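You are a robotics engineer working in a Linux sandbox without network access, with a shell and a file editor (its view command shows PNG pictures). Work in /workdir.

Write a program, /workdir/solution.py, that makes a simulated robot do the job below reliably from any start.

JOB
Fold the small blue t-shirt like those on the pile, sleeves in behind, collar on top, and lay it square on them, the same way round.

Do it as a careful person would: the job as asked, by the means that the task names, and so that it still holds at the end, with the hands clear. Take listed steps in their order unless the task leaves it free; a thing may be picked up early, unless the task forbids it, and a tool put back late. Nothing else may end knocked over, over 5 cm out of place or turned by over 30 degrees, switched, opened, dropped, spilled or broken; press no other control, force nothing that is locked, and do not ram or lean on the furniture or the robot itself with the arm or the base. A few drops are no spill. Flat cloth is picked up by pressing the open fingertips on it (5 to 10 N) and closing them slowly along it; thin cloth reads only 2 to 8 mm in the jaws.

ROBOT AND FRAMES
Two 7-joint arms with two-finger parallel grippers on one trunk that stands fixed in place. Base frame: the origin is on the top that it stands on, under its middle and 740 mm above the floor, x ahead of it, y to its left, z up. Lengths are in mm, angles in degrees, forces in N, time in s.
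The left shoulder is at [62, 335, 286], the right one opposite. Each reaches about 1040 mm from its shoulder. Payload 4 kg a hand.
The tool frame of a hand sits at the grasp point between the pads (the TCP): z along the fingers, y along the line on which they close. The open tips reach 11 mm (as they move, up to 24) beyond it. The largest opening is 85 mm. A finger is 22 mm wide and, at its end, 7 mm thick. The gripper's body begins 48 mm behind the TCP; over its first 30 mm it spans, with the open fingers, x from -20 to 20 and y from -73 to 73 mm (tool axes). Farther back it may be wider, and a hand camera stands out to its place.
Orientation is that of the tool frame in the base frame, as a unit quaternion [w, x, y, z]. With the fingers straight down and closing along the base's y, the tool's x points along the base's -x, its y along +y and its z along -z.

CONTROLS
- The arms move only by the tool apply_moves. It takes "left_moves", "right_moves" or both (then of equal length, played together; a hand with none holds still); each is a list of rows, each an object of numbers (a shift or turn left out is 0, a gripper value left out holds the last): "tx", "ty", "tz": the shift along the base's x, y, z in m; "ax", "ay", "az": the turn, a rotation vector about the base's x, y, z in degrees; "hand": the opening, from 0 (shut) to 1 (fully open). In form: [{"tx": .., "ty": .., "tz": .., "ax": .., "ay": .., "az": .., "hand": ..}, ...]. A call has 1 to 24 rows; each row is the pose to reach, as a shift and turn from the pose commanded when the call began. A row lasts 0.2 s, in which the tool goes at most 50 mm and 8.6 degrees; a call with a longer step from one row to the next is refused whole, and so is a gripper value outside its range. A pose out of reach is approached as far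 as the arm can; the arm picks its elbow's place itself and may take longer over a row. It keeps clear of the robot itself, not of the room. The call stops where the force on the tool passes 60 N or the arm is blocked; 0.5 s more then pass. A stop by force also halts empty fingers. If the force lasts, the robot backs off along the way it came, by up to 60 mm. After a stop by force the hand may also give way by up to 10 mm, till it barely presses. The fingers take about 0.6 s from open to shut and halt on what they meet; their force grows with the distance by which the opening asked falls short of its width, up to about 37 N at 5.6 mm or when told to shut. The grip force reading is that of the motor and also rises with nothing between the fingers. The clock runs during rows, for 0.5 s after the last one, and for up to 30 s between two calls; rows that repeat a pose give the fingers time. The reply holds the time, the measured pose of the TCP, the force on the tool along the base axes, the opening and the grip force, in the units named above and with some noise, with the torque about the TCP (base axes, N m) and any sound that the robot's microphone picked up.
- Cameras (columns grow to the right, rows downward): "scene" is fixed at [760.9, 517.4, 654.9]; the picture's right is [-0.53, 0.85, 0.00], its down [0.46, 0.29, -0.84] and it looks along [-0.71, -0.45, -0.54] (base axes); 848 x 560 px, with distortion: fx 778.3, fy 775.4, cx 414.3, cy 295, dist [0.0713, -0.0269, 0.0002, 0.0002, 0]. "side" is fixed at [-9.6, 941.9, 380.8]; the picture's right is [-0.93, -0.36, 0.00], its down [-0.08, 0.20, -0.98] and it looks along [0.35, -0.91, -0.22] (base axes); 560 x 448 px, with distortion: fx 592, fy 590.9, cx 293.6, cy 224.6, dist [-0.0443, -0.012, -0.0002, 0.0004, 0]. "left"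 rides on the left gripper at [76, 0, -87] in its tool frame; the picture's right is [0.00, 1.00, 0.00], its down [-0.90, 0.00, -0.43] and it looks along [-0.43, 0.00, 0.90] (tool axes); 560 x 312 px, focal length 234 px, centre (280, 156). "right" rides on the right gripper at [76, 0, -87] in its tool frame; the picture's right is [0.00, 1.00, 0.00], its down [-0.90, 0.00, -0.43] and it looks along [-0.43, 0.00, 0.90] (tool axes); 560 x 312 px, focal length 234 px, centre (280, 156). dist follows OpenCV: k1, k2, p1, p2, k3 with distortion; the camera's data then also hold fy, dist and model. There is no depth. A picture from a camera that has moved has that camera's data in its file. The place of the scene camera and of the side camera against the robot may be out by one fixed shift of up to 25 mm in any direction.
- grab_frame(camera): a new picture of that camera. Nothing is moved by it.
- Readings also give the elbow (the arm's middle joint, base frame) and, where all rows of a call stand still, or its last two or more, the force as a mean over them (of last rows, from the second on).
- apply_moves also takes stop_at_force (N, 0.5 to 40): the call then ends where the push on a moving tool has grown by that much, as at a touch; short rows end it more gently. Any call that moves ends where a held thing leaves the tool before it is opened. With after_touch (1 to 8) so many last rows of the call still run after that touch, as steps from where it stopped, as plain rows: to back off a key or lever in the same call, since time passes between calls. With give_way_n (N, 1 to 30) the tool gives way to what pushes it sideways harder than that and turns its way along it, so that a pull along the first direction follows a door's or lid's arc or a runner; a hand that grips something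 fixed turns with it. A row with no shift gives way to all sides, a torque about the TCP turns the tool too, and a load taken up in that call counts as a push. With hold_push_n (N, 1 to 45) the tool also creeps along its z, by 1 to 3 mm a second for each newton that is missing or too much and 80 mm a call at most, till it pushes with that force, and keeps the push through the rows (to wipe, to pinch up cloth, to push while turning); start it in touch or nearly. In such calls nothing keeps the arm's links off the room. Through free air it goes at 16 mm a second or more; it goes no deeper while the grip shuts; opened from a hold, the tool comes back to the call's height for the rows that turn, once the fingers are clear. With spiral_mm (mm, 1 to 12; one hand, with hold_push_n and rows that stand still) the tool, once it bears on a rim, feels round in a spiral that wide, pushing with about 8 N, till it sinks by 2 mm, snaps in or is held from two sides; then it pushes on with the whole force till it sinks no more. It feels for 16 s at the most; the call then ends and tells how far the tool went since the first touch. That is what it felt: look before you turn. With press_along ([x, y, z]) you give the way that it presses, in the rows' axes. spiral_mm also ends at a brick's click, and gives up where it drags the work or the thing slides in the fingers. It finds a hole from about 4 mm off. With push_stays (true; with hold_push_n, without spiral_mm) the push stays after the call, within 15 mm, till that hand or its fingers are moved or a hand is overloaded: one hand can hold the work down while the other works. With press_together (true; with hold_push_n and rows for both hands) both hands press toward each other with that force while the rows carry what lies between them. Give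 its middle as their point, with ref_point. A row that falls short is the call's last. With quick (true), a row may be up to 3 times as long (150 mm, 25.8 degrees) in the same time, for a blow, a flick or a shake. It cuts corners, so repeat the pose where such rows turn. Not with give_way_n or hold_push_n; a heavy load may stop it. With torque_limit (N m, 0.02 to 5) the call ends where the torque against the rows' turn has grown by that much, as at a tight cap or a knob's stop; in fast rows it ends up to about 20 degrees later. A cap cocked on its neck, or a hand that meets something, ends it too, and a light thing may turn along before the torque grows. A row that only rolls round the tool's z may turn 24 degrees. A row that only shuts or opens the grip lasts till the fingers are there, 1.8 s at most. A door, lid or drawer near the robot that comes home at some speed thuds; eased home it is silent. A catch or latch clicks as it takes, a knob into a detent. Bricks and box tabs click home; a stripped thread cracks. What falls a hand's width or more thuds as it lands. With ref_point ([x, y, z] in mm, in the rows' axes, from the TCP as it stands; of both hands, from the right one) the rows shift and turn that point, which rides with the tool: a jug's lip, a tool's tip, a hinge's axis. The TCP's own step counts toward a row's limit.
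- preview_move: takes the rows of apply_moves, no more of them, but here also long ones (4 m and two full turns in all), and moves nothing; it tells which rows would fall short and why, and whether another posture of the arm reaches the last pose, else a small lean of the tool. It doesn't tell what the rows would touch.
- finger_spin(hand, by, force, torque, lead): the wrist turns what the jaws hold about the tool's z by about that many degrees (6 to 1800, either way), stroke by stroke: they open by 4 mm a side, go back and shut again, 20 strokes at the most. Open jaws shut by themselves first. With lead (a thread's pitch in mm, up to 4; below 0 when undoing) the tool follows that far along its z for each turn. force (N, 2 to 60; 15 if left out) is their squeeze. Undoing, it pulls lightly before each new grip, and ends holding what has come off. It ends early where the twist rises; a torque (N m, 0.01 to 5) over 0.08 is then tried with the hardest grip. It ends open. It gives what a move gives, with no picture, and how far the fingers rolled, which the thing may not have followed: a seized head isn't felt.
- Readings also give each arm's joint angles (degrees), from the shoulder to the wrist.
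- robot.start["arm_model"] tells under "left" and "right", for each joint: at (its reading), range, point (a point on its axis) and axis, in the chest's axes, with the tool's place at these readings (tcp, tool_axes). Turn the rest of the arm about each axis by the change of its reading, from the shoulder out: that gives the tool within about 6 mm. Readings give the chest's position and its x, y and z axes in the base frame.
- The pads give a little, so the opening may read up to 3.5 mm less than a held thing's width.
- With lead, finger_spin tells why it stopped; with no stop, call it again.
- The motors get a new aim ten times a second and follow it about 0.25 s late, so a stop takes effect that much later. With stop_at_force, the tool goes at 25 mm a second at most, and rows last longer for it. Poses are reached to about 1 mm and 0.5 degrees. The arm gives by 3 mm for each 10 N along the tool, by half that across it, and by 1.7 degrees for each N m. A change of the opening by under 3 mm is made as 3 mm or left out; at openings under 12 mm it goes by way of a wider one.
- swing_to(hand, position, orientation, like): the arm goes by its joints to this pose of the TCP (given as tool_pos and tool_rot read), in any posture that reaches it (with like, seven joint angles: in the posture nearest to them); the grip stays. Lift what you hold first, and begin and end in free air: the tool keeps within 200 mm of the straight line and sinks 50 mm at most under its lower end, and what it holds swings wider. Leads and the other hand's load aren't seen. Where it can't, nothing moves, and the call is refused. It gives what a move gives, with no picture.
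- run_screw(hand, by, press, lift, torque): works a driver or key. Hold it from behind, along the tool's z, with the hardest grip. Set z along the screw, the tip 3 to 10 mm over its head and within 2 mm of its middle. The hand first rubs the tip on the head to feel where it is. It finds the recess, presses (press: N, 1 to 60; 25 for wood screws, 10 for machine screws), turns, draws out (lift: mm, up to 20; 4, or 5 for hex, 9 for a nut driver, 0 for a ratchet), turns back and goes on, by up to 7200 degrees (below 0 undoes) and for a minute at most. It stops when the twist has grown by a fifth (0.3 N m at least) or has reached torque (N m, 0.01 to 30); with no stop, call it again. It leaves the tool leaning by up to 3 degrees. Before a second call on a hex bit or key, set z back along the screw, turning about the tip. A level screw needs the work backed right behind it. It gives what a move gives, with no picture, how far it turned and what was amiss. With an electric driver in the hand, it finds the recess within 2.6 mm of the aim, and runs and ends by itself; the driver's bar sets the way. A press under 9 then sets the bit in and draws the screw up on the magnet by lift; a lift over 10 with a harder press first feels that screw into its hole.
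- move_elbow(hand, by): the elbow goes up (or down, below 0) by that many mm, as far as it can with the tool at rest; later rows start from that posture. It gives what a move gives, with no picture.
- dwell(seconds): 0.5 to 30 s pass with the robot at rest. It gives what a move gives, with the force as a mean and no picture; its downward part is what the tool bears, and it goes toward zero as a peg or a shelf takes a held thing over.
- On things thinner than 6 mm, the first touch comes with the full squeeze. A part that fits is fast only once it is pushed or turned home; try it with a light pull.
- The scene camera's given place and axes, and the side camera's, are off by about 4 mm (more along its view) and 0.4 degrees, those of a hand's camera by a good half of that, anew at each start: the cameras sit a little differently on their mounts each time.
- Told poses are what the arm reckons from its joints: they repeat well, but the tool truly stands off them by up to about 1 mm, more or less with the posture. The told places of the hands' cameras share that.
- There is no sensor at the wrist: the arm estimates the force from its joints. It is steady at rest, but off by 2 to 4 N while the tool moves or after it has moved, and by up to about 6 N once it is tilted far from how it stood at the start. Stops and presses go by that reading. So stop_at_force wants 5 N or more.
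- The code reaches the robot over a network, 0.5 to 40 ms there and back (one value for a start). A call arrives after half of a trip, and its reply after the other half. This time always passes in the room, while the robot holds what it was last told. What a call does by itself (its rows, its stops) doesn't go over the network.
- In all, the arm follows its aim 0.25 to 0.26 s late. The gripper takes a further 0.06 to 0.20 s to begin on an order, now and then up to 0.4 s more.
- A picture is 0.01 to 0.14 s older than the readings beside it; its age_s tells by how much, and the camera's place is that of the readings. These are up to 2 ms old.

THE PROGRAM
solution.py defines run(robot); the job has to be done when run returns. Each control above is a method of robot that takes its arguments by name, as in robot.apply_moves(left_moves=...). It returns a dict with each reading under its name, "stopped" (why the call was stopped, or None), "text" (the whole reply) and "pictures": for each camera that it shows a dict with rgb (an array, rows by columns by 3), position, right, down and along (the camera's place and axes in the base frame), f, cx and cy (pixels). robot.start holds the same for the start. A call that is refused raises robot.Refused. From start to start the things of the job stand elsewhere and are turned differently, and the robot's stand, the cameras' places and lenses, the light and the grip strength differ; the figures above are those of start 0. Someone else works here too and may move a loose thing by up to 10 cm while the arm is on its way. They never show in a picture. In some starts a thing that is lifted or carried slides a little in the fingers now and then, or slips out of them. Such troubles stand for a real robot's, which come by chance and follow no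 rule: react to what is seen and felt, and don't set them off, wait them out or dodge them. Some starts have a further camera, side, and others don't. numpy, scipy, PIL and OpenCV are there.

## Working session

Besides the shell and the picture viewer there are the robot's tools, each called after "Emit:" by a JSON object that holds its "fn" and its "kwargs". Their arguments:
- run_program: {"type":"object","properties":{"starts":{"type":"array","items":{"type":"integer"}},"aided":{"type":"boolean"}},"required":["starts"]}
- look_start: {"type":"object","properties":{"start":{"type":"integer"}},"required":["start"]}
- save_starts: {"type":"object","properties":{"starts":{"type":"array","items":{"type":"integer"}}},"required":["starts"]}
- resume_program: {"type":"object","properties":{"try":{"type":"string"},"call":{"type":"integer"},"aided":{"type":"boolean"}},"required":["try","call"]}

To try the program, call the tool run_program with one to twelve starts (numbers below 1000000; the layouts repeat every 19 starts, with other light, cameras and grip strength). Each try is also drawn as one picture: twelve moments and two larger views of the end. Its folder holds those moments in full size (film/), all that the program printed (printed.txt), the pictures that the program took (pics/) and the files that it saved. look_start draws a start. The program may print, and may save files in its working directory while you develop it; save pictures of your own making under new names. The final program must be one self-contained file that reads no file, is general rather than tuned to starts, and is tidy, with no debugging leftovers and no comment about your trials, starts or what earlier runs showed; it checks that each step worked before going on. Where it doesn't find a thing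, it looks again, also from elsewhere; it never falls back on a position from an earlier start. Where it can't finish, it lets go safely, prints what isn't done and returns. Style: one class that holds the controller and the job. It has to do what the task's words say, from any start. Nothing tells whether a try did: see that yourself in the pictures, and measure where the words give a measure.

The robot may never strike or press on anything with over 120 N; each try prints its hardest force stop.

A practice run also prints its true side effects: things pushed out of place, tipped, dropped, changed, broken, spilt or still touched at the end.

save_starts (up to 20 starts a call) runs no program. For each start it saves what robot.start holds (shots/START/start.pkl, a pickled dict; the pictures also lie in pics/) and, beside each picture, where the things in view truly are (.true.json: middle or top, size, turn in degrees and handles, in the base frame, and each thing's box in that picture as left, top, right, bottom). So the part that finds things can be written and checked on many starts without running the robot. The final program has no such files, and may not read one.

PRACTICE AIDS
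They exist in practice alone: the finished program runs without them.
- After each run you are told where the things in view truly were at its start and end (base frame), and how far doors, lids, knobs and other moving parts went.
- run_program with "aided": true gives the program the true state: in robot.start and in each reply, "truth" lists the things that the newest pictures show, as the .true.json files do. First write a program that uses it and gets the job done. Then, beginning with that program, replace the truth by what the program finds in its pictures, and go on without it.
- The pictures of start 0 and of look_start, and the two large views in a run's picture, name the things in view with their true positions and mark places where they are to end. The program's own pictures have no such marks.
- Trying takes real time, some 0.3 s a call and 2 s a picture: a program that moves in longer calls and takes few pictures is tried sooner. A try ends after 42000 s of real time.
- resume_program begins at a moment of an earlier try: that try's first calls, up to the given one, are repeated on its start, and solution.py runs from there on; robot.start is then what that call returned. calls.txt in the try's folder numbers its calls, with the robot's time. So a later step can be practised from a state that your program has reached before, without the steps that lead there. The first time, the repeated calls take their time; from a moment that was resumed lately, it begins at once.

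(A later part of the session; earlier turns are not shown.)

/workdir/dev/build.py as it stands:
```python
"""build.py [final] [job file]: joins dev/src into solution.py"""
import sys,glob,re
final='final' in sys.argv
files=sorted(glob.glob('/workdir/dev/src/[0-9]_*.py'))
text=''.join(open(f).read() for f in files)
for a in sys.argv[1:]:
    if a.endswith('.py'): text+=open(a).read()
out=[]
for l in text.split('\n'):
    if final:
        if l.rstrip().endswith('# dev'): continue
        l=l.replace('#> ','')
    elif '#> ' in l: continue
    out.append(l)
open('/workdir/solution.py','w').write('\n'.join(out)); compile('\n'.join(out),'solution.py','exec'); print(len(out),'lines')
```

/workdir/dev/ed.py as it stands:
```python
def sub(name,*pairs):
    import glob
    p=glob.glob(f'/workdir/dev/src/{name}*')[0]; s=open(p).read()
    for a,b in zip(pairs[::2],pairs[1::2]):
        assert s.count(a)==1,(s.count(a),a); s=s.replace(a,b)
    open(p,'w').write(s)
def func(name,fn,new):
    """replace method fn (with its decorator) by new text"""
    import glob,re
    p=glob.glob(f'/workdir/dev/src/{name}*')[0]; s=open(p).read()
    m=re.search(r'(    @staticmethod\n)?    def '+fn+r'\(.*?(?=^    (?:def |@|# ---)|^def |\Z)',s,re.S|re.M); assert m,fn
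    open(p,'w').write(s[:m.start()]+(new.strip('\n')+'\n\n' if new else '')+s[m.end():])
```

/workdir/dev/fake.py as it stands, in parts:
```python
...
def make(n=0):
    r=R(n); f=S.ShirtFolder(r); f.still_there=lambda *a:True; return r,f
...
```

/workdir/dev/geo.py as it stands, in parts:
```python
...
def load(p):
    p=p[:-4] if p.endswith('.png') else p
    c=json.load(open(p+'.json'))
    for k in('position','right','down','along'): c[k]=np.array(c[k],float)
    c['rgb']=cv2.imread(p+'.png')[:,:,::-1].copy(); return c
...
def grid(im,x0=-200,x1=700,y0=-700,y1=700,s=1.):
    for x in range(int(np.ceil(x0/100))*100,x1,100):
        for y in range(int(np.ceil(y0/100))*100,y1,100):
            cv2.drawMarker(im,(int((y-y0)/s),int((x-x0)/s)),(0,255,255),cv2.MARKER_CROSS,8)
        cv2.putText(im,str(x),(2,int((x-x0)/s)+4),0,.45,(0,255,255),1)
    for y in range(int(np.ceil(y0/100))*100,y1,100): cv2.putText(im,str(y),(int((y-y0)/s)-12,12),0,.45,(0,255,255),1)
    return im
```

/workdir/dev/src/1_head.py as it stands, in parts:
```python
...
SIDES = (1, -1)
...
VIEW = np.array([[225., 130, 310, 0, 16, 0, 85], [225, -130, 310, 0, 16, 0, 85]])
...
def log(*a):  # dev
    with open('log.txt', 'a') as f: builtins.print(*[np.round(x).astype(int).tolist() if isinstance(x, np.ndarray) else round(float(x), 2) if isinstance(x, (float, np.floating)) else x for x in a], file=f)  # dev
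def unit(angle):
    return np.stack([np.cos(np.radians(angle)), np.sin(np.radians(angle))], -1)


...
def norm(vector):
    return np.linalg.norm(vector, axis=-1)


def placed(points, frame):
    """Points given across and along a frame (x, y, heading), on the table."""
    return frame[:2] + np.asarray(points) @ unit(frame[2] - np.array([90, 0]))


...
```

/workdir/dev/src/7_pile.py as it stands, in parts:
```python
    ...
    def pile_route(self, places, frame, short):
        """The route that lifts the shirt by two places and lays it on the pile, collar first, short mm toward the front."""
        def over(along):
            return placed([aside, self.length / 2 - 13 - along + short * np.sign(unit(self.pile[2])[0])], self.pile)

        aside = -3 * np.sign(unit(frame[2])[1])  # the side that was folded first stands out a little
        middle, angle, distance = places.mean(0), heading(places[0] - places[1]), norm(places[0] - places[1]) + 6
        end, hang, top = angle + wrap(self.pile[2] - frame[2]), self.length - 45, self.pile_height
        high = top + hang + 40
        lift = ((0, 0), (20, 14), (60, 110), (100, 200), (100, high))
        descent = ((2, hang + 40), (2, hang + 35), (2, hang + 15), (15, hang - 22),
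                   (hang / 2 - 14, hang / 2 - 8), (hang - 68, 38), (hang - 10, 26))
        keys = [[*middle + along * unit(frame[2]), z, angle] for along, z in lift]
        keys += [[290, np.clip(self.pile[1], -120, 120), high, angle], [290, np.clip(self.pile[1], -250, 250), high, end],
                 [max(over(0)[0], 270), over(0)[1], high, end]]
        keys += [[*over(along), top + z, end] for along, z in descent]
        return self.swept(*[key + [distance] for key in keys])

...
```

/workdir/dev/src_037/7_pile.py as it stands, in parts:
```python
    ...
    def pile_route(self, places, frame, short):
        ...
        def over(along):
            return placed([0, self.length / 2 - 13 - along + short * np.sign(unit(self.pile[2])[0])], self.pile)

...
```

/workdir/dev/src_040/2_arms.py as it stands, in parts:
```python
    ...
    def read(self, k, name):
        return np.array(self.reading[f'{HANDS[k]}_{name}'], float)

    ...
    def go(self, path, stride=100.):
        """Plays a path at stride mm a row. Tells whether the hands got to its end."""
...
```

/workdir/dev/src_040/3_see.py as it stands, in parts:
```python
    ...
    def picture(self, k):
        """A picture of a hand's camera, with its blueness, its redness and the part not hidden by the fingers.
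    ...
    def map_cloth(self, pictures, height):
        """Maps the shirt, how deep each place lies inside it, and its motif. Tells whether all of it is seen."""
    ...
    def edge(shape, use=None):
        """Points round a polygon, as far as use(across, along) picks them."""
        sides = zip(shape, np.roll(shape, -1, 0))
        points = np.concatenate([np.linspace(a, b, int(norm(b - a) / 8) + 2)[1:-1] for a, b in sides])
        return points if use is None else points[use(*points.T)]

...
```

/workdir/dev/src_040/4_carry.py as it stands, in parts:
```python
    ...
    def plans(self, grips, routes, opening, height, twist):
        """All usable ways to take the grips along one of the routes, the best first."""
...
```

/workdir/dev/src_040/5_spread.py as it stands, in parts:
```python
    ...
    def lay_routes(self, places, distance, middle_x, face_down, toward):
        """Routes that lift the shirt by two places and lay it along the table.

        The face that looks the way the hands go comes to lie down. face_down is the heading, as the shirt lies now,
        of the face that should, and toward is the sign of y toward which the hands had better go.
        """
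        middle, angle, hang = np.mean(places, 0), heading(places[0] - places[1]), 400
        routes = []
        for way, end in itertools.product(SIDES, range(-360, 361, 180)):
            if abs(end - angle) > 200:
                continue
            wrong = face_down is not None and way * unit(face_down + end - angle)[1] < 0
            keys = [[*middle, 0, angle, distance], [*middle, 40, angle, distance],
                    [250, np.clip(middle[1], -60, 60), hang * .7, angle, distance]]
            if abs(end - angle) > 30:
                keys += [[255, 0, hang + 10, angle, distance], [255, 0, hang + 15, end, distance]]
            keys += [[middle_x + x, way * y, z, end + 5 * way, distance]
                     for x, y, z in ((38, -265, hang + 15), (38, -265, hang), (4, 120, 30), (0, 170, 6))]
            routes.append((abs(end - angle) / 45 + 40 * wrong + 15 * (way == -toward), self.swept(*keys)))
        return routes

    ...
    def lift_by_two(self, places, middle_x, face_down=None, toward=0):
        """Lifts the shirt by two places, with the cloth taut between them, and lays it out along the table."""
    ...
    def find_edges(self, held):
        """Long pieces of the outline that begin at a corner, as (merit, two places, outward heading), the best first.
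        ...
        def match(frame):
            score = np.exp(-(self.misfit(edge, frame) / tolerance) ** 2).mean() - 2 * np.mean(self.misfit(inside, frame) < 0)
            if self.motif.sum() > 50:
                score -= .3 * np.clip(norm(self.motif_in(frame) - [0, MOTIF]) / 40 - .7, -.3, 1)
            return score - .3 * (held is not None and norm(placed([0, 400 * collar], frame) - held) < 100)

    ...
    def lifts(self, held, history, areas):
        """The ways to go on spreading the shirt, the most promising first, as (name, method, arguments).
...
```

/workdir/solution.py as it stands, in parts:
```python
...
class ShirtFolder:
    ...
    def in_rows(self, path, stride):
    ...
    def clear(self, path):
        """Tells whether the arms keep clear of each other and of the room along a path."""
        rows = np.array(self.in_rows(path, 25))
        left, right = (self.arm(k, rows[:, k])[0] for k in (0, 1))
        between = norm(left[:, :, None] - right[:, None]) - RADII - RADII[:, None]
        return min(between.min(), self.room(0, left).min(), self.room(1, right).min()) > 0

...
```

Emit:
{"fn": "run_program", "kwargs": {"starts": [2002,3010,4019,5009,6020,7010,8018,9020,10015,11006,12017,13011]}}

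```text
start 2002: the program ran to its end; ended at 428 s after 204 calls; force stops 0; side effects: none; picture: runs/040_start2002/film.png
truly, at the start (base frame, mm): small blue t-shirt middle [202.0, 132.0, 26.0], its own corners (two of the hem, then the upper outer ends) [[185.0, 141.0, 1.0], [212.0, 79.0, 1.0], [230.0, 41.0, 5.0], [144.0, 212.0, 1.0]], the middle of its top edge [189.0, 18.0, 1.0], 24% lying open; folded old t-shirt middle [214.0, 520.0, 31.0], turned 91.0 degrees; folded old t-shirt middle [214.0, 528.0, 10.0], turned 89.0 degrees
truly, at the end (base frame, mm): small blue t-shirt middle [246.0, 517.0, 57.0], its own corners (two of the hem, then the upper outer ends) [[280.0, 478.0, 67.0], [292.0, 569.0, 65.0], [215.0, 565.0, 67.0], [176.0, 523.0, 55.0]], the middle of its top edge [106.0, 507.0, 43.0], 28% lying open

start 3010: the program ran to its end; ended at 1731 s after 860 calls; force stops 0; side effects: old tee on the floor; picture: runs/040_start3010/film.png
truly, at the start (base frame, mm): small blue t-shirt middle [259.0, 125.0, 26.0], its own corners (two of the hem, then the upper outer ends) [[241.0, 130.0, 1.0], [280.0, 76.0, 1.0], [306.0, 43.0, 5.0], [186.0, 192.0, 1.0]], the middle of its top edge [272.0, 11.0, 1.0], 24% lying open; folded old t-shirt middle [164.0, 520.0, 31.0], turned 91.0 degrees; folded old t-shirt middle [164.0, 528.0, 10.0], turned 89.0 degrees
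truly, at the end (base frame, mm): small blue t-shirt middle [405.0, -169.0, -714.0], its own corners (two of the hem, then the upper outer ends) [[370.0, -169.0, -666.0], [364.0, -83.0, -737.0], [379.0, -210.0, -739.0], [439.0, -43.0, -739.0]], the middle of its top edge [442.0, -154.0, -734.0], 21% lying open
The fold did not come out neatly: beginning again.
The fold did not come out neatly: beginning again.
The fold did not come out neatly: beginning again.
The fold did not come out neatly: beginning again.
Not done: the blue shirt is not to be seen.
Not done: the blue shirt is not to be seen.
Not done: the blue shirt is not to be seen.
Not done: the blue shirt is not to be seen.

start 4019: the program ran to its end; ended at 365 s after 179 calls; force stops 0; side effects: none; picture: runs/040_start4019/film.png
truly, at the start (base frame, mm): small blue t-shirt middle [206.0, 120.0, 26.0], its own corners (two of the hem, then the upper outer ends) [[190.0, 130.0, 1.0], [211.0, 67.0, 1.0], [225.0, 27.0, 5.0], [157.0, 206.0, 1.0]], the middle of its top edge [183.0, 8.0, 1.0], 23% lying open; folded old t-shirt middle [164.0, 520.0, 31.0], turned 91.0 degrees; folded old t-shirt middle [165.0, 528.0, 10.0], turned 89.0 degrees
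truly, at the end (base frame, mm): small blue t-shirt middle [200.0, 519.0, 58.0], its own corners (two of the hem, then the upper outer ends) [[227.0, 496.0, 69.0], [259.0, 565.0, 62.0], [158.0, 559.0, 58.0], [118.0, 535.0, 43.0]], the middle of its top edge [74.0, 508.0, 43.0], 27% lying open

start 5009: the program ran to its end; ended at 2053 s after 1000 calls; force stops 0; side effects: none; picture: runs/040_start5009/film.png
truly, at the start (base frame, mm): small blue t-shirt middle [249.0, 219.0, 26.0], its own corners (two of the hem, then the upper outer ends) [[231.0, 225.0, 1.0], [267.0, 169.0, 1.0], [291.0, 134.0, 5.0], [180.0, 289.0, 1.0]], the middle of its top edge [254.0, 104.0, 1.0], 24% lying open; folded old t-shirt middle [164.0, 520.0, 31.0], turned 91.0 degrees; folded old t-shirt middle [165.0, 528.0, 10.0], turned 89.0 degrees
truly, at the end (base frame, mm): small blue t-shirt middle [201.0, 515.0, 57.0], its own corners (two of the hem, then the upper outer ends) [[267.0, 475.0, 68.0], [234.0, 546.0, 65.0], [117.0, 574.0, 57.0], [120.0, 526.0, 43.0]], the middle of its top edge [67.0, 502.0, 44.0], 28% lying open
The fold did not come out neatly: beginning again.

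start 6020: the program ran to its end; ended at 299 s after 161 calls; force stops 0; side effects: none; picture: runs/040_start6020/film.png
truly, at the start (base frame, mm): small blue t-shirt middle [300.0, 199.0, 26.0], its own corners (two of the hem, then the upper outer ends) [[283.0, 206.0, 1.0], [313.0, 147.0, 1.0], [332.0, 109.0, 5.0], [239.0, 276.0, 1.0]], the middle of its top edge [293.0, 84.0, 1.0], 24% lying open; folded old t-shirt middle [214.0, 520.0, 31.0], turned 91.0 degrees; folded old t-shirt middle [215.0, 528.0, 10.0], turned 89.0 degrees
truly, at the end (base frame, mm): small blue t-shirt middle [242.0, 516.0, 57.0], its own corners (two of the hem, then the upper outer ends) [[276.0, 470.0, 69.0], [279.0, 565.0, 73.0], [210.0, 556.0, 67.0], [175.0, 530.0, 44.0]], the middle of its top edge [106.0, 504.0, 43.0], 29% lying open

start 7010: the program ran to its end; ended at 416 s after 207 calls; force stops 0; side effects: none; picture: runs/040_start7010/film.png
truly, at the start (base frame, mm): small blue t-shirt middle [255.0, 110.0, 26.0], its own corners (two of the hem, then the upper outer ends) [[240.0, 122.0, 1.0], [252.0, 56.0, 1.0], [260.0, 15.0, 5.0], [218.0, 201.0, 1.0]], the middle of its top edge [215.0, 2.0, 1.0], 24% lying open; folded old t-shirt middle [164.0, 520.0, 31.0], turned 91.0 degrees; folded old t-shirt middle [165.0, 528.0, 10.0], turned 89.0 degrees
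truly, at the end (base frame, mm): small blue t-shirt middle [204.0, 517.0, 56.0], its own corners (two of the hem, then the upper outer ends) [[249.0, 465.0, 69.0], [251.0, 564.0, 65.0], [146.0, 559.0, 67.0], [124.0, 532.0, 49.0]], the middle of its top edge [75.0, 511.0, 44.0], 28% lying open

start 8018: the program ran to its end; ended at 444 s after 218 calls; force stops 0; side effects: none; picture: runs/040_start8018/film.png
truly, at the start (base frame, mm): small blue t-shirt middle [222.0, 213.0, 26.0], its own corners (two of the hem, then the upper outer ends) [[205.0, 223.0, 1.0], [228.0, 160.0, 1.0], [244.0, 121.0, 5.0], [170.0, 297.0, 1.0]], the middle of its top edge [202.0, 100.0, 1.0], 24% lying open; folded old t-shirt middle [164.0, 520.0, 31.0], turned 91.0 degrees; folded old t-shirt middle [164.0, 528.0, 10.0], turned 89.0 degrees
truly, at the end (base frame, mm): small blue t-shirt middle [195.0, 530.0, 57.0], its own corners (two of the hem, then the upper outer ends) [[211.0, 491.0, 71.0], [230.0, 565.0, 70.0], [130.0, 580.0, 59.0], [119.0, 537.0, 43.0]], the middle of its top edge [57.0, 523.0, 43.0], 27% lying open

start 9020: the program ran to its end; ended at 354 s after 173 calls; force stops 0; side effects: none; picture: runs/040_start9020/film.png
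truly, at the start (base frame, mm): small blue t-shirt middle [144.0, -153.0, 26.0], its own corners (two of the hem, then the upper outer ends) [[159.0, -165.0, 1.0], [142.0, -100.0, 1.0], [130.0, -60.0, 5.0], [188.0, -242.0, 1.0]], the middle of its top edge [174.0, -42.0, 1.0], 24% lying open; folded old t-shirt middle [136.0, -520.0, 31.0], turned -89.0 degrees; folded old t-shirt middle [135.0, -528.0, 10.0], turned -91.0 degrees
truly, at the end (base frame, mm): small blue t-shirt middle [110.0, -527.0, 57.0], its own corners (two of the hem, then the upper outer ends) [[88.0, -499.0, 65.0], [83.0, -555.0, 67.0], [171.0, -592.0, 56.0], [170.0, -563.0, 57.0]], the middle of its top edge [248.0, -507.0, 43.0], 26% lying open

start 10015: the program ran to its end; ended at 477 s after 236 calls; force stops 0; side effects: none; picture: runs/040_start10015/film.png
truly, at the start (base frame, mm): small blue t-shirt middle [-19.0, -183.0, 26.0], its own corners (two of the hem, then the upper outer ends) [[0.0, -183.0, 1.0], [-53.0, -142.0, 1.0], [-87.0, -117.0, 5.0], [70.0, -226.0, 1.0]], the middle of its top edge [-63.0, -77.0, 1.0], 24% lying open
truly, at the end (base frame, mm): small blue t-shirt middle [30.0, -510.0, 58.0], its own corners (two of the hem, then the upper outer ends) [[-22.0, -464.0, 66.0], [-10.0, -527.0, 71.0], [110.0, -537.0, 48.0], [80.0, -517.0, 43.0]], the middle of its top edge [159.0, -493.0, 43.0], 27% lying open

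start 11006: the program ran to its end; ended at 473 s after 228 calls; force stops 0; side effects: none; picture: runs/040_start11006/film.png
truly, at the start (base frame, mm): small blue t-shirt middle [124.0, -164.0, 26.0], its own corners (two of the hem, then the upper outer ends) [[139.0, -176.0, 1.0], [122.0, -111.0, 1.0], [110.0, -70.0, 5.0], [168.0, -253.0, 1.0]], the middle of its top edge [154.0, -54.0, 1.0], 24% lying open
truly, at the end (base frame, mm): small blue t-shirt middle [102.0, -523.0, 57.0], its own corners (two of the hem, then the upper outer ends) [[46.0, -471.0, 69.0], [56.0, -576.0, 76.0], [180.0, -561.0, 43.0], [171.0, -573.0, 54.0]], the middle of its top edge [238.0, -510.0, 43.0], 27% lying open

start 12017: the program ran to its end; ended at 2712 s after 1314 calls; force stops 0; side effects: none; picture: runs/040_start12017/film.png
truly, at the start (base frame, mm): small blue t-shirt middle [234.0, 135.0, 26.0], its own corners (two of the hem, then the upper outer ends) [[217.0, 145.0, 1.0], [241.0, 82.0, 1.0], [256.0, 43.0, 5.0], [181.0, 219.0, 1.0]], the middle of its top edge [215.0, 22.0, 1.0], 24% lying open; folded old t-shirt middle [164.0, 520.0, 31.0], turned 91.0 degrees; folded old t-shirt middle [165.0, 528.0, 10.0], turned 89.0 degrees
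truly, at the end (base frame, mm): small blue t-shirt middle [197.0, 519.0, 58.0], its own corners (two of the hem, then the upper outer ends) [[241.0, 488.0, 73.0], [230.0, 561.0, 62.0], [131.0, 574.0, 62.0], [114.0, 529.0, 43.0]], the middle of its top edge [60.0, 511.0, 43.0], 28% lying open
The fold did not come out neatly: beginning again.
The fold did not come out neatly: beginning again.

start 13011: the program ran to its end; ended at 852 s after 410 calls; force stops 0; side effects: none; picture: runs/040_start13011/film.png
truly, at the start (base frame, mm): small blue t-shirt middle [139.0, 140.0, 26.0], its own corners (two of the hem, then the upper outer ends) [[121.0, 146.0, 1.0], [157.0, 90.0, 1.0], [180.0, 54.0, 5.0], [71.0, 211.0, 1.0]], the middle of its top edge [143.0, 25.0, 1.0], 24% lying open; folded old t-shirt middle [164.0, 520.0, 31.0], turned 91.0 degrees; folded old t-shirt middle [164.0, 528.0, 10.0], turned 89.0 degrees
truly, at the end (base frame, mm): small blue t-shirt middle [192.0, 519.0, 57.0], its own corners (two of the hem, then the upper outer ends) [[228.0, 510.0, 66.0], [242.0, 560.0, 66.0], [100.0, 563.0, 61.0], [104.0, 537.0, 52.0]], the middle of its top edge [60.0, 509.0, 43.0], 29% lying open
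The fold did not come out neatly: beginning again.
```

```bash
cd /workdir/dev; python3 t27.py 040 | sed 's/pile.*size/size/'; cp ../pics/m.png ../pics/m2.png; python3 t36.py 040 3010
```

```text
2002 True size [6, 7] beyond [-5, 4, 11, 2] misfit [-12, 4] bulge 11 motif [2, -36] thick 32 collar 4
3010 False size [5, 20] beyond [1, 22, 4, -2] misfit [-12, 21] bulge 6 motif [-10, -39] thick 47 collar 4
3010 False size [-13, -4] beyond [-21, -6, 9, 2] misfit [-16, -1] bulge 10 motif [-6, -39] thick 45 collar 1
3010 False size [22, 1] beyond [9, -9, 13, 10] misfit [-18, 15] bulge 12 motif [-16, -36] thick 40 collar 28
3010 False size [7, -1] beyond [-7, -12, 14, 11] misfit [-14, 5] bulge 9 motif [-7, -34] thick 42 collar 20
4019 True size [9, -9] beyond [-4, -11, 13, 2] misfit [-17, 6] bulge 10 motif [-1, -46] thick 45 collar 1
5009 False size [-3, 0] beyond [-19, -5, 17, 5] misfit [-12, 6] bulge 11 motif [10, -37] thick 45 collar 14
5009 True size [0, -1] beyond [-9, -7, 10, 6] misfit [-11, 3] bulge 6 motif [-1, -38] thick 40 collar 4
6020 True size [5, 6] beyond [-3, 5, 8, 1] misfit [-14, 6] bulge 9 motif [-2, -33] thick 32 collar 7
7010 True size [9, 0] beyond [2, -11, 7, 11] misfit [-12, 6] bulge 9 motif [1, -37] thick 36 collar 3
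8018 True size [-2, 3] beyond [2, 2, -4, 1] misfit [-19, 3] bulge 13 motif [4, -38] thick 37 collar 5
9020 True size [-9, 11] beyond [-4, 2, -5, 8] misfit [-19, 9] bulge 8 motif [1, -37] thick 32 collar 4
10015 True size [2, -3] beyond [-10, 2, 12, -5] misfit [-16, 4] bulge 9 motif [-2, -48] thick 44 collar 7
11006 True size [-14, 8] beyond [-12, 0, -1, 8] misfit [-15, 7] bulge 8 motif [8, -37] thick 37 collar 6
12017 False size [6, -3] beyond [-11, -7, 17, 3] misfit [-14, 5] bulge 12 motif [-5, -34] thick 37 collar 11
12017 False size [25, 25] beyond [14, 11, 11, 14] misfit [-9, 17] bulge 11 motif [1, -32] thick 39 collar 0
12017 True size [-2, 1] beyond [-5, 1, 3, 0] misfit [-13, 3] bulge 6 motif [0, -35] thick 29 collar 2
13011 False size [-11, 34] beyond [-4, 11, -8, 23] misfit [-20, 19] bulge 9 motif [15, -16] thick 30 collar 16
13011 True size [18, 4] beyond [4, 1, 14, 3] misfit [-16, 10] bulge 15 motif [4, -34] thick 37 collar 3
```

View /workdir/pics/m.png

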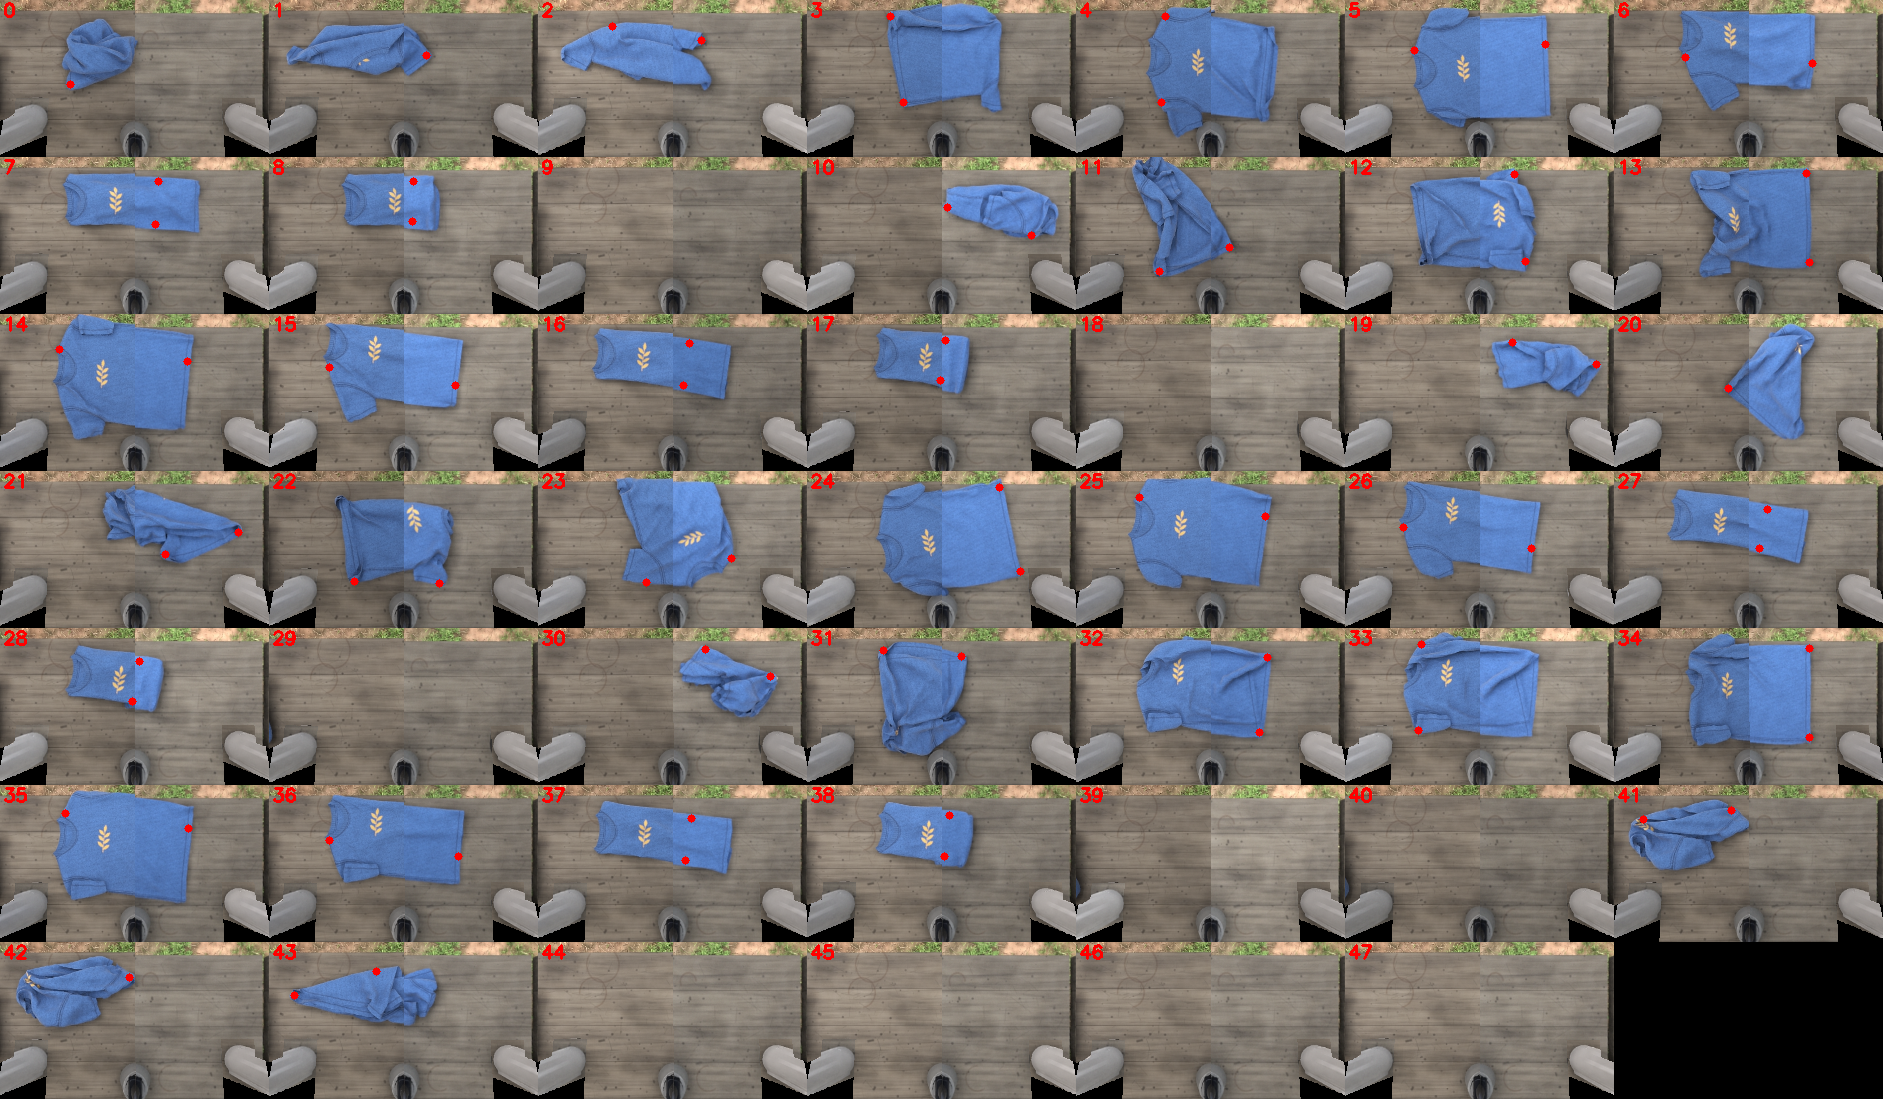

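View /workdir/pics/m2.png

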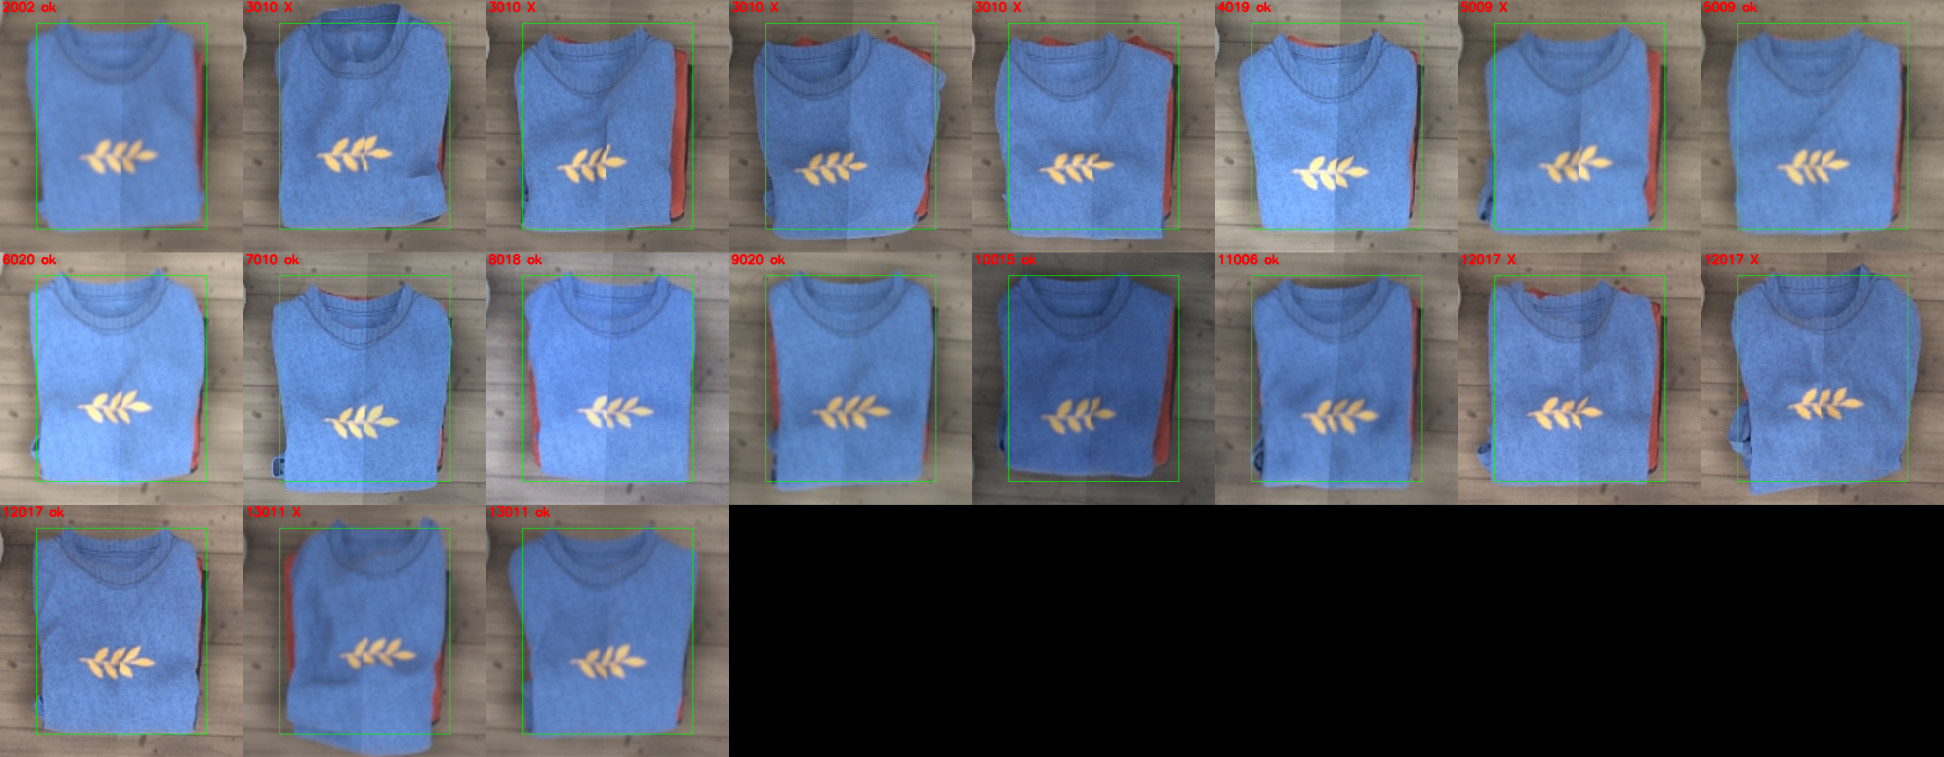

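```bash
cd /workdir/dev; ls ../runs/040_start3010/film | tr '\n' ' '; python3 - <<'E'
import glob,json,numpy as np
d='/workdir/runs/040_start3010'
P=[p for p in sorted([p for p in glob.glob(d+'/pics/*t.json') if '/000_' not in p],key=lambda p:int(p.split('/')[-1].split('_')[0]))]
L=open(d+'/calls.txt').read().strip().split('\n'); i=0; out=[]; t0=0
for l in L:
    t=float(l.split()[1]); l=f'{l.split()[0]} {l.split()[3][:7]} +{t-t0:.1f}'; t0=t
    if 'grab' in l: l+=' '+P[i].split('/')[-1][:-5]+str(np.round(json.load(open(P[i]))['position']).astype(int).tolist()); i+=1
    out.append(l)
a=[n for n,l in enumerate(out) if 'preview' in l][-1]
print(); print('\n'.join(out[a-7:a+26]))
E
```

```text
00_0s.png 01_49s.png 02_113s.png 03_172s.png 04_272s.png 05_390s.png 06_616s.png 07_849s.png 08_1057s.png 09_1238s.png 10_1529s.png 11_1731s.png 
770 apply_m +2.2
771 grab_fr +0.0 842_left[267, 130, 439]
772 grab_fr +0.0 843_right[268, -130, 437]
773 apply_m +3.9
774 apply_m +2.5
775 swing_t +4.1
776 apply_m +0.7
777 preview +0.0
778 grab_fr +0.1 849_left[358, 372, 215]
779 grab_fr +0.0 850_right[274, 66, 225]
780 apply_m +2.0
781 apply_m +1.5
782 apply_m +7.1
783 apply_m +4.2
784 apply_m +1.5
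785 apply_m +3.2
786 grab_fr +0.0 857_left[266, 128, 439]
787 grab_fr +0.0 858_right[268, -131, 438]
788 apply_m +2.0
789 grab_fr +0.0 860_left[268, 129, 503]
790 grab_fr +0.0 861_right[270, -131, 504]
791 swing_t +3.8
792 apply_m +1.2
793 grab_fr +0.0 864_left[372, 359, 527]
794 grab_fr +0.0 865_right[374, -361, 526]
795 swing_t +4.0
796 apply_m +0.9
797 grab_fr +0.0 868_left[347, 486, 544]
798 grab_fr +0.0 869_right[347, -488, 543]
799 swing_t +4.8
800 swing_t +5.2
801 apply_m +0.7
802 grab_fr +0.0 873_left[267, 131, 438]
```

```bash
cd /workdir/dev; f=$(ls -d ../runs/036_* | head -1); grep -n -E "LOOK|OP |carry|hover|rows|^      [lr]" $f/log.txt | sed -n 48,84p | cut -c1-110
```

```text
52:      r [260, 339, 11, 63, 0, 8, 0] err [0, -1, 0, 0] F [0, -2, 0] w 3.0 q [74, 62, 4, 55, -8, 56, -6] el [
53:  [46.6] rows 5 real 161 
54:      l [300, 430, 330, 0, 5, 0, 85] err [0, 0, 0, 0] F [0, 1, 1] w 85.1 q [-16, -11, 8, 108, -1, 79, 24] e
55:      r [228, 356, 136, 63, 5, 8, 40] err [0, -1, 1, 0] F [-1, 1, -1] w 39.9 q [80, 54, 8, 47, -4, 69, -13]
56:OP tip True
61:  [48.4] rows 5 real 163 
62:      l [262, 280, 320, 0, 10, 0, 85] err [0, 0, 1, 0] F [1, 1, 0] w 85.1 q [-11, -24, -16, 117, -6, 76, -3
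63:      r [227, 113, 223, 31, 11, 4, 67] err [-1, -1, 1, 0] F [0, -1, -1] w 67.3 q [90, 20, 20, 96, 2, 58, -4
64:  [49.8] rows 2 real 164 
65:      l [248, 220, 316, 0, 13, 0, 85] err [-1, 0, 0, 0] F [1, 2, 0] w 85.1 q [-11, -27, -28, 117, -9, 75, -
66:      r [226, 16, 258, 19, 13, 2, 76] err [0, -1, 0, 0] F [0, 0, -1] w 76.0 q [95, 7, 23, 106, 10, 62, -58]
67:  [51.6] rows elbow real 165 
68:      l [248, 220, 316, 0, 13, 0, 85] err [-1, 0, 0, 0] F [0, 2, 0] w 85.1 q [19, -22, -14, 118, 2, 73, -32
69:      r [226, 16, 258, 19, 13, 2, 76] err [0, 0, 0, 0] F [0, 0, -1] w 76.0 q [95, 7, 23, 106, 10, 62, -58] 
70:  [52.8] rows 3 real 165 
71:      l [225, 130, 310, 0, 16, 0, 85] err [0, 0, 0, 0] F [0, 2, 0] w 85.1 q [18, -16, -37, 114, 4, 70, -55]
72:      r [225, -130, 310, 0, 16, 0, 85] err [0, 0, 0, 0] F [0, 0, 0] w 85.1 q [96, -15, 20, 116, 21, 75, -82
73:LOOK 2 area 49900 motif 0 clock 52.8
84:  carry [[274.0, -84.0]] plans [(0.2, [1]), (0.2, [1]), (0.3, [0]), (0.3, [0]), (0.6, [0]), (0.6, [0])] too
86:  [57.1] rows swing real 170 
87:      l [225, 130, 310, 0, 16, 0, 85] err [-1, 0, 1, 0] F [0, 2, 1] w 85.1 q [18, -17, -36, 114, 3, 70, -54
88:      r [274, -84, 115, -1, 0, 0, 85] err [0, 0, 0, 0] F [0, 0, -1] w 85.1 q [55, 17, 8, 123, -4, 40, -46] 
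89:  [58.1] rows 2 real 171 
90:      l [250, 230, 317, 0, 12, 0, 85] err [-1, 0, 0, 0] F [-1, -1, -1] w 85.1 q [18, -23, -12, 118, 2, 73, 
91:      r [274, -84, 115, -1, 0, 0, 69] err [0, 0, 0, 0] F [0, 0, -1] w 69.2 q [55, 17, 8, 123, -4, 40, -46] 
92:  [59.4] rows 1 real 172 
93:      l [262, 280, 320, 0, 10, 0, 85] err [0, 0, 0, 0] F [0, 0, 1] w 85.1 q [18, -23, -1, 117, 3, 76, -18] 
94:      r [274, -84, 116, -1, 0, 0, 52] err [0, 0, 0, 0] F [0, 0, -1] w 52.1 q [55, 17, 8, 123, -4, 40, -47] 
95:  [60.1] rows 1 real 172 
96:      l [275, 330, 323, 0, 9, 0, 85] err [0, 0, 0, 0] F [0, 0, 1] w 85.1 q [17, -21, 10, 116, 5, 77, -8] el
97:      r [274, -84, 116, -2, 0, 0, 52] err [0, 0, 1, 0] F [0, 0, -1] w 52.1 q [55, 17, 8, 123, -4, 41, -47] 
98:  [61.1] rows 2 real 173 
99:      l [300, 430, 330, 0, 5, 0, 85] err [-1, 0, 1, 0] F [1, -1, 1] w 85.1 q [14, -14, 30, 108, 5, 79, 15] 
100:      r [274, -84, 116, -2, 0, 0, 36] err [0, 0, 0, 0] F [0, -1, -1] w 36.1 q [55, 17, 8, 123, -4, 40, -47
101:   hover wrong 0
102:  [62.7] rows 5 real 181 
103:      l [300, 430, 330, 0, 5, 0, 85] err [-1, 0, 0, 0] F [-2, 0, 1] w 85.1 q [16, -14, 31, 108, 6, 79, 13]
```

```bash
cd /workdir/dev; cat > t37.py <<'E'
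import glob,re,cv2,numpy as np,pickle
from scipy import ndimage
G=np.stack(np.indices((400,1000)),-1)*1.5+[-130,-750]
def mask(p):
    im=cv2.imread(p)
    if im is None: return None
    b,g,r=cv2.split(im.astype(float)); m=ndimage.binary_opening((b-r)/(b+r+30)>.17,iterations=2); l,n=ndimage.label(m)
    return ndimage.binary_fill_holes(l==np.argmax(np.bincount(l.ravel())[1:])+1) if n else m
R=[]
for d in sorted(glob.glob('/workdir/runs/0[23]*_*')):
    if not 26<=int(d.split('/')[-1][:3])<=36: continue
    try: L=open(d+'/log.txt').read().split('\n')
    except OSError: continue
    pair=np.zeros((2,7)); look=0; hover=None
    for l in L:
        m=re.match(r'      ([lr]) (\[.*?\])',l)
        if m: pair['lr'.index(m[1])]=eval(m[2])
        if l.startswith('LOOK'): look=int(l.split()[1])
        if 'hover wrong' in l: hover=pair.copy()
        m=re.match(r'OP (edge|hem|shoulders) True',l)
        if m:
            a,b=mask(f'{d}/look{look:02d}.jpg'),mask(f'{d}/look{look+1:02d}.jpg')
            if a is None or b is None or not a.any(): continue
            k=int(np.argmax(pair[:,0])); u=hover[k,:2]-hover[1-k,:2]; D=np.linalg.norm(u); u/=D; s=(G[a]-hover[:,:2].mean(0))@u
            X=G[b][:,0] if b.any() else np.array([470.])
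            R.append((m[1],s.mean(),s.max()-D/2,D,X.mean(),(X>400).mean(),(X<60).mean(),b.sum()*2.25,a.sum()*2.25,d[-12:],look))
pickle.dump(R,open('/tmp/lifts.pkl','wb'))
E=np.array([r[1:9] for r in R if r[0]=='edge']); print(len(R),len(E))
for a,b in ((-300,-100),(-100,-60),(-60,-25),(-25,25),(25,60),(60,100),(100,300)):
    e=E[(E[:,0]>=a)&(E[:,0]<b)]
    if len(e): print(a,b,len(e),'centroid x mean/max',e[:,3].mean().round(),e[:,3].max().round(),'over edge mean/max',e[:,4].mean().round(2),e[:,4].max().round(2),'back',e[:,5].mean().round(2),'area',e[:,7].mean().round(-3),e[:,6].mean().round(-3))
for r in sorted(R,key=lambda r:-r[4])[:10]: print([round(float(x),2) if not isinstance(x,str) else x for x in r])
E
python3 t37.py
```

```text
560 303
-300 -100 21 centroid x mean/max 211.0 253.0 over edge mean/max 0.0 0.03 back 0.02 area 63000.0 89000.0
-100 -60 60 centroid x mean/max 219.0 287.0 over edge mean/max 0.01 0.12 back 0.03 area 59000.0 93000.0
-60 -25 41 centroid x mean/max 227.0 264.0 over edge mean/max 0.01 0.12 back 0.01 area 79000.0 98000.0
-25 25 112 centroid x mean/max 251.0 298.0 over edge mean/max 0.03 0.13 back 0.0 area 90000.0 102000.0
25 60 41 centroid x mean/max 263.0 298.0 over edge mean/max 0.05 0.16 back 0.0 area 85000.0 97000.0
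60 100 20 centroid x mean/max 262.0 305.0 over edge mean/max 0.04 0.13 back 0.0 area 71000.0 86000.0
100 300 8 centroid x mean/max 262.0 305.0 over edge mean/max 0.03 0.08 back 0.0 area 56000.0 78000.0
['edge', 103.79, 203.81, 198.7, 305.41, 0.08, 0.0, 36999.0, 45029.25, '/033_start68', 4.0]
['edge', 73.6, 103.14, 275.5, 304.81, 0.1, 0.0, 66048.75, 52341.75, '/034_start85', 4.0]
['edge', 137.94, 244.13, 169.64, 298.57, 0.04, 0.0, 46453.5, 48710.25, '/033_start61', 6.0]
['edge', 80.93, 129.04, 255.15, 298.09, 0.06, 0.0, 80010.0, 103167.0, '/035_start97', 11.0]
['edge', 31.7, 87.73, 284.01, 297.78, 0.16, 0.0, 89005.5, 104055.75, '036_start121', 14.0]
['edge', -21.13, 13.04, 267.32, 297.64, 0.13, 0.0, 100613.25, 68271.75, '036_start138', 6.0]
['edge', 49.13, 63.49, 282.86, 291.33, 0.13, 0.0, 63713.25, 39064.5, '/034_start78', 21.0]
['edge', 72.62, 188.93, 283.35, 291.05, 0.1, 0.0, 75984.75, 75496.5, '/034_start86', 4.0]
['edge', 54.85, 130.88, 277.48, 287.1, 0.15, 0.0, 103167.0, 101738.25, '/035_start97', 10.0]
['edge', -62.02, 26.03, 282.82, 286.9, 0.12, 0.0, 95870.25, 55422.0, '/032_start54', 3.0]
```

```bash
cd /workdir/dev; python3 - <<'E'
import pickle,numpy as np
R=pickle.load(open('/tmp/lifts.pkl','rb'))
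for n in ('hem','shoulders','edge'):
    c=np.array([r[1] for r in R if r[0]==n]); print(n,len(c),[(c>t).sum() for t in (30,45,60)])
E
cat > t38.py <<'E'
from fake import *
r,f=make(0); f.mark=lambda *a,**k:0; f.snap=lambda *a:0; S.log=lambda *a:0
f.pile=np.array([165,520,182.]); f.width,f.length,f.pile_height=189,229,44
d='/workdir/runs/040_start3010/pics/'
def pics(*names):
    out=[]
    for n in names: r.file=d+n+'.png'; f.pair[:,6]=85; out.append(f.picture(0))
    return out
f.map_cloth(pics('842_left','843_right'),5); f.pair=S.VIEW.copy()
def carry(grips,routes,stroke=36,opening=36,height=0,stride=0,twist=0.):
    print([g[0].round() for g in grips],f.grid[f.cloth].mean(0).round())
    for c,hands,grasp,path in f.plans(grips,routes,opening,height,twist)[:3]: print(round(c,1),hands,grasp[:,:2].round().tolist(),'->',path[-1][:,:2].round().tolist())
f.carry=carry
for merit,places,outward in f.find_edges(np.array([260,330.]))[:2]: print(merit); f.lift_by_two(places,230,None)
E
python3 build.py >/dev/null; python3 t38.py
python3 - <<'E'
from ed import *
sub('5','''        of the face that should, and toward is the sign of y toward which the hands had better go.
''','''        of the face that should, and toward is the sign of y toward which the hands had better go. Where the shirt's
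        bulk hangs from one hand, that hand is never the front one: the bulk could drag it over the table's edge.
''','''        routes = []
        for way, end in itertools.product(SIDES, range(-360, 361, 180)):
            if abs(end - angle) > 200:
''','''        bulk, routes = (self.grid[self.cloth].mean(0) - middle) @ unit(angle), []
        for way, end in itertools.product(SIDES, range(-360, 361, 180)):
            if abs(end - angle) > 200 or bulk * unit(end)[0] > 45:
''')
sub('7','''        aside = -3 * np.sign(unit(frame[2])[1])  # the side that was folded first stands out a little
''','','placed([aside, self.length','placed([0, self.length')
E
python3 build.py >/dev/null; echo after; python3 t38.py
```

```text
hem 144 [np.int64(12), np.int64(6), np.int64(1)]
shoulders 113 [np.int64(5), np.int64(2), np.int64(0)]
edge 303 [np.int64(60), np.int64(38), np.int64(28)]
0.6985447382317421
[array([274., 350.]), array([346.,  86.])] [271.  94.]
3.7 [0, 1] [[270.0, 349.0], [346.0, 86.0]] -> [[353.0, -181.0], [107.0, -159.0]]
3.8 [0, 1] [[270.0, 349.0], [346.0, 86.0]] -> [[353.0, 181.0], [107.0, 159.0]]
4.0 [0, 1] [[270.0, 349.0], [346.0, 86.0]] -> [[107.0, -159.0], [353.0, -181.0]]
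0.5195096462813313
[array([354.,  28.]), array([290., 300.])] [271.  94.]
3.2 [1, 0] [[287.0, 299.0], [354.0, 28.0]] -> [[356.0, -181.0], [104.0, -159.0]]
3.3 [1, 0] [[287.0, 299.0], [354.0, 28.0]] -> [[356.0, 181.0], [104.0, 159.0]]
3.7 [1, 0] [[287.0, 299.0], [354.0, 28.0]] -> [[104.0, -159.0], [356.0, -181.0]]
after
0.6985447382317421
[array([274., 350.]), array([346.,  86.])] [271.  94.]
3.7 [0, 1] [[270.0, 349.0], [346.0, 86.0]] -> [[353.0, -181.0], [107.0, -159.0]]
3.8 [0, 1] [[270.0, 349.0], [346.0, 86.0]] -> [[353.0, 181.0], [107.0, 159.0]]
5.0 [0, 1] [[270.0, 349.0], [346.0, 86.0]] -> [[353.0, 181.0], [107.0, 159.0]]
0.5195096462813313
[array([354.,  28.]), array([290., 300.])] [271.  94.]
3.2 [1, 0] [[287.0, 299.0], [354.0, 28.0]] -> [[356.0, -181.0], [104.0, -159.0]]
3.3 [1, 0] [[287.0, 299.0], [354.0, 28.0]] -> [[356.0, 181.0], [104.0, 159.0]]
4.5 [1, 0] [[287.0, 299.0], [354.0, 28.0]] -> [[356.0, 181.0], [104.0, 159.0]]
```

```bash
cd /workdir/dev; cp solution_040.py ../solution.py; python3 - <<'E'
s=open('t38.py').read()
s=s.replace("[:3]: print(round(c,1),hands,grasp[:,:2].round().tolist(),'->',path[-1][:,:2].round().tolist())","[:7]:\n        f.pair=path[0]; print(round(c,1),hands,grasp[:,3].round().tolist(),'->',path[-1][:,:4].round().tolist(),len(f.in_rows(path[1:]+path[-1:],60)),f.clear(path))").replace("[:2]: print(merit)","[:1]: print(merit)")
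open('t39.py','w').write(s)
E
python3 t39.py; python3 - <<'E'
import cv2,numpy as np
d='/workdir/runs/040_start3010/pics/'
ims=[cv2.imread(d+n+'.png') for n in ('842_left','843_right','849_left','850_right','857_left','858_right')]
cv2.imwrite('/workdir/pics/m.png',np.vstack([np.hstack(ims[0::2]),np.hstack(ims[1::2])]))
E
```

```text
0.6985447382317421
[array([274., 350.]), array([346.,  86.])] [271.  94.]
3.7 [0, 1] [15.0, 195.0] -> [[353.0, -181.0, 6.0, -96.0], [107.0, -159.0, 8.0, 84.0]] 37 True
3.8 [0, 1] [15.0, 195.0] -> [[353.0, 181.0, 6.0, -86.0], [107.0, 159.0, 6.0, 94.0]] 37 True
4.0 [0, 1] [15.0, 15.0] -> [[107.0, -159.0, 6.0, 66.0], [353.0, -181.0, 6.0, 84.0]] 35 True
5.0 [0, 1] [15.0, 15.0] -> [[353.0, 181.0, 6.0, -86.0], [107.0, 159.0, 6.0, -66.0]] 37 True
6.2 [0, 1] [15.0, 15.0] -> [[107.0, 159.0, 9.0, 75.0], [353.0, 181.0, 6.0, 94.0]] 35 True
7.4 [0, 1] [15.0, 15.0] -> [[353.0, -181.0, 6.0, -96.0], [107.0, -159.0, 9.0, -75.0]] 37 True
37.7 [0, 1] [15.0, 195.0] -> [[107.0, -159.0, 6.0, 66.0], [353.0, -181.0, 6.0, 177.0]] 34 True
```

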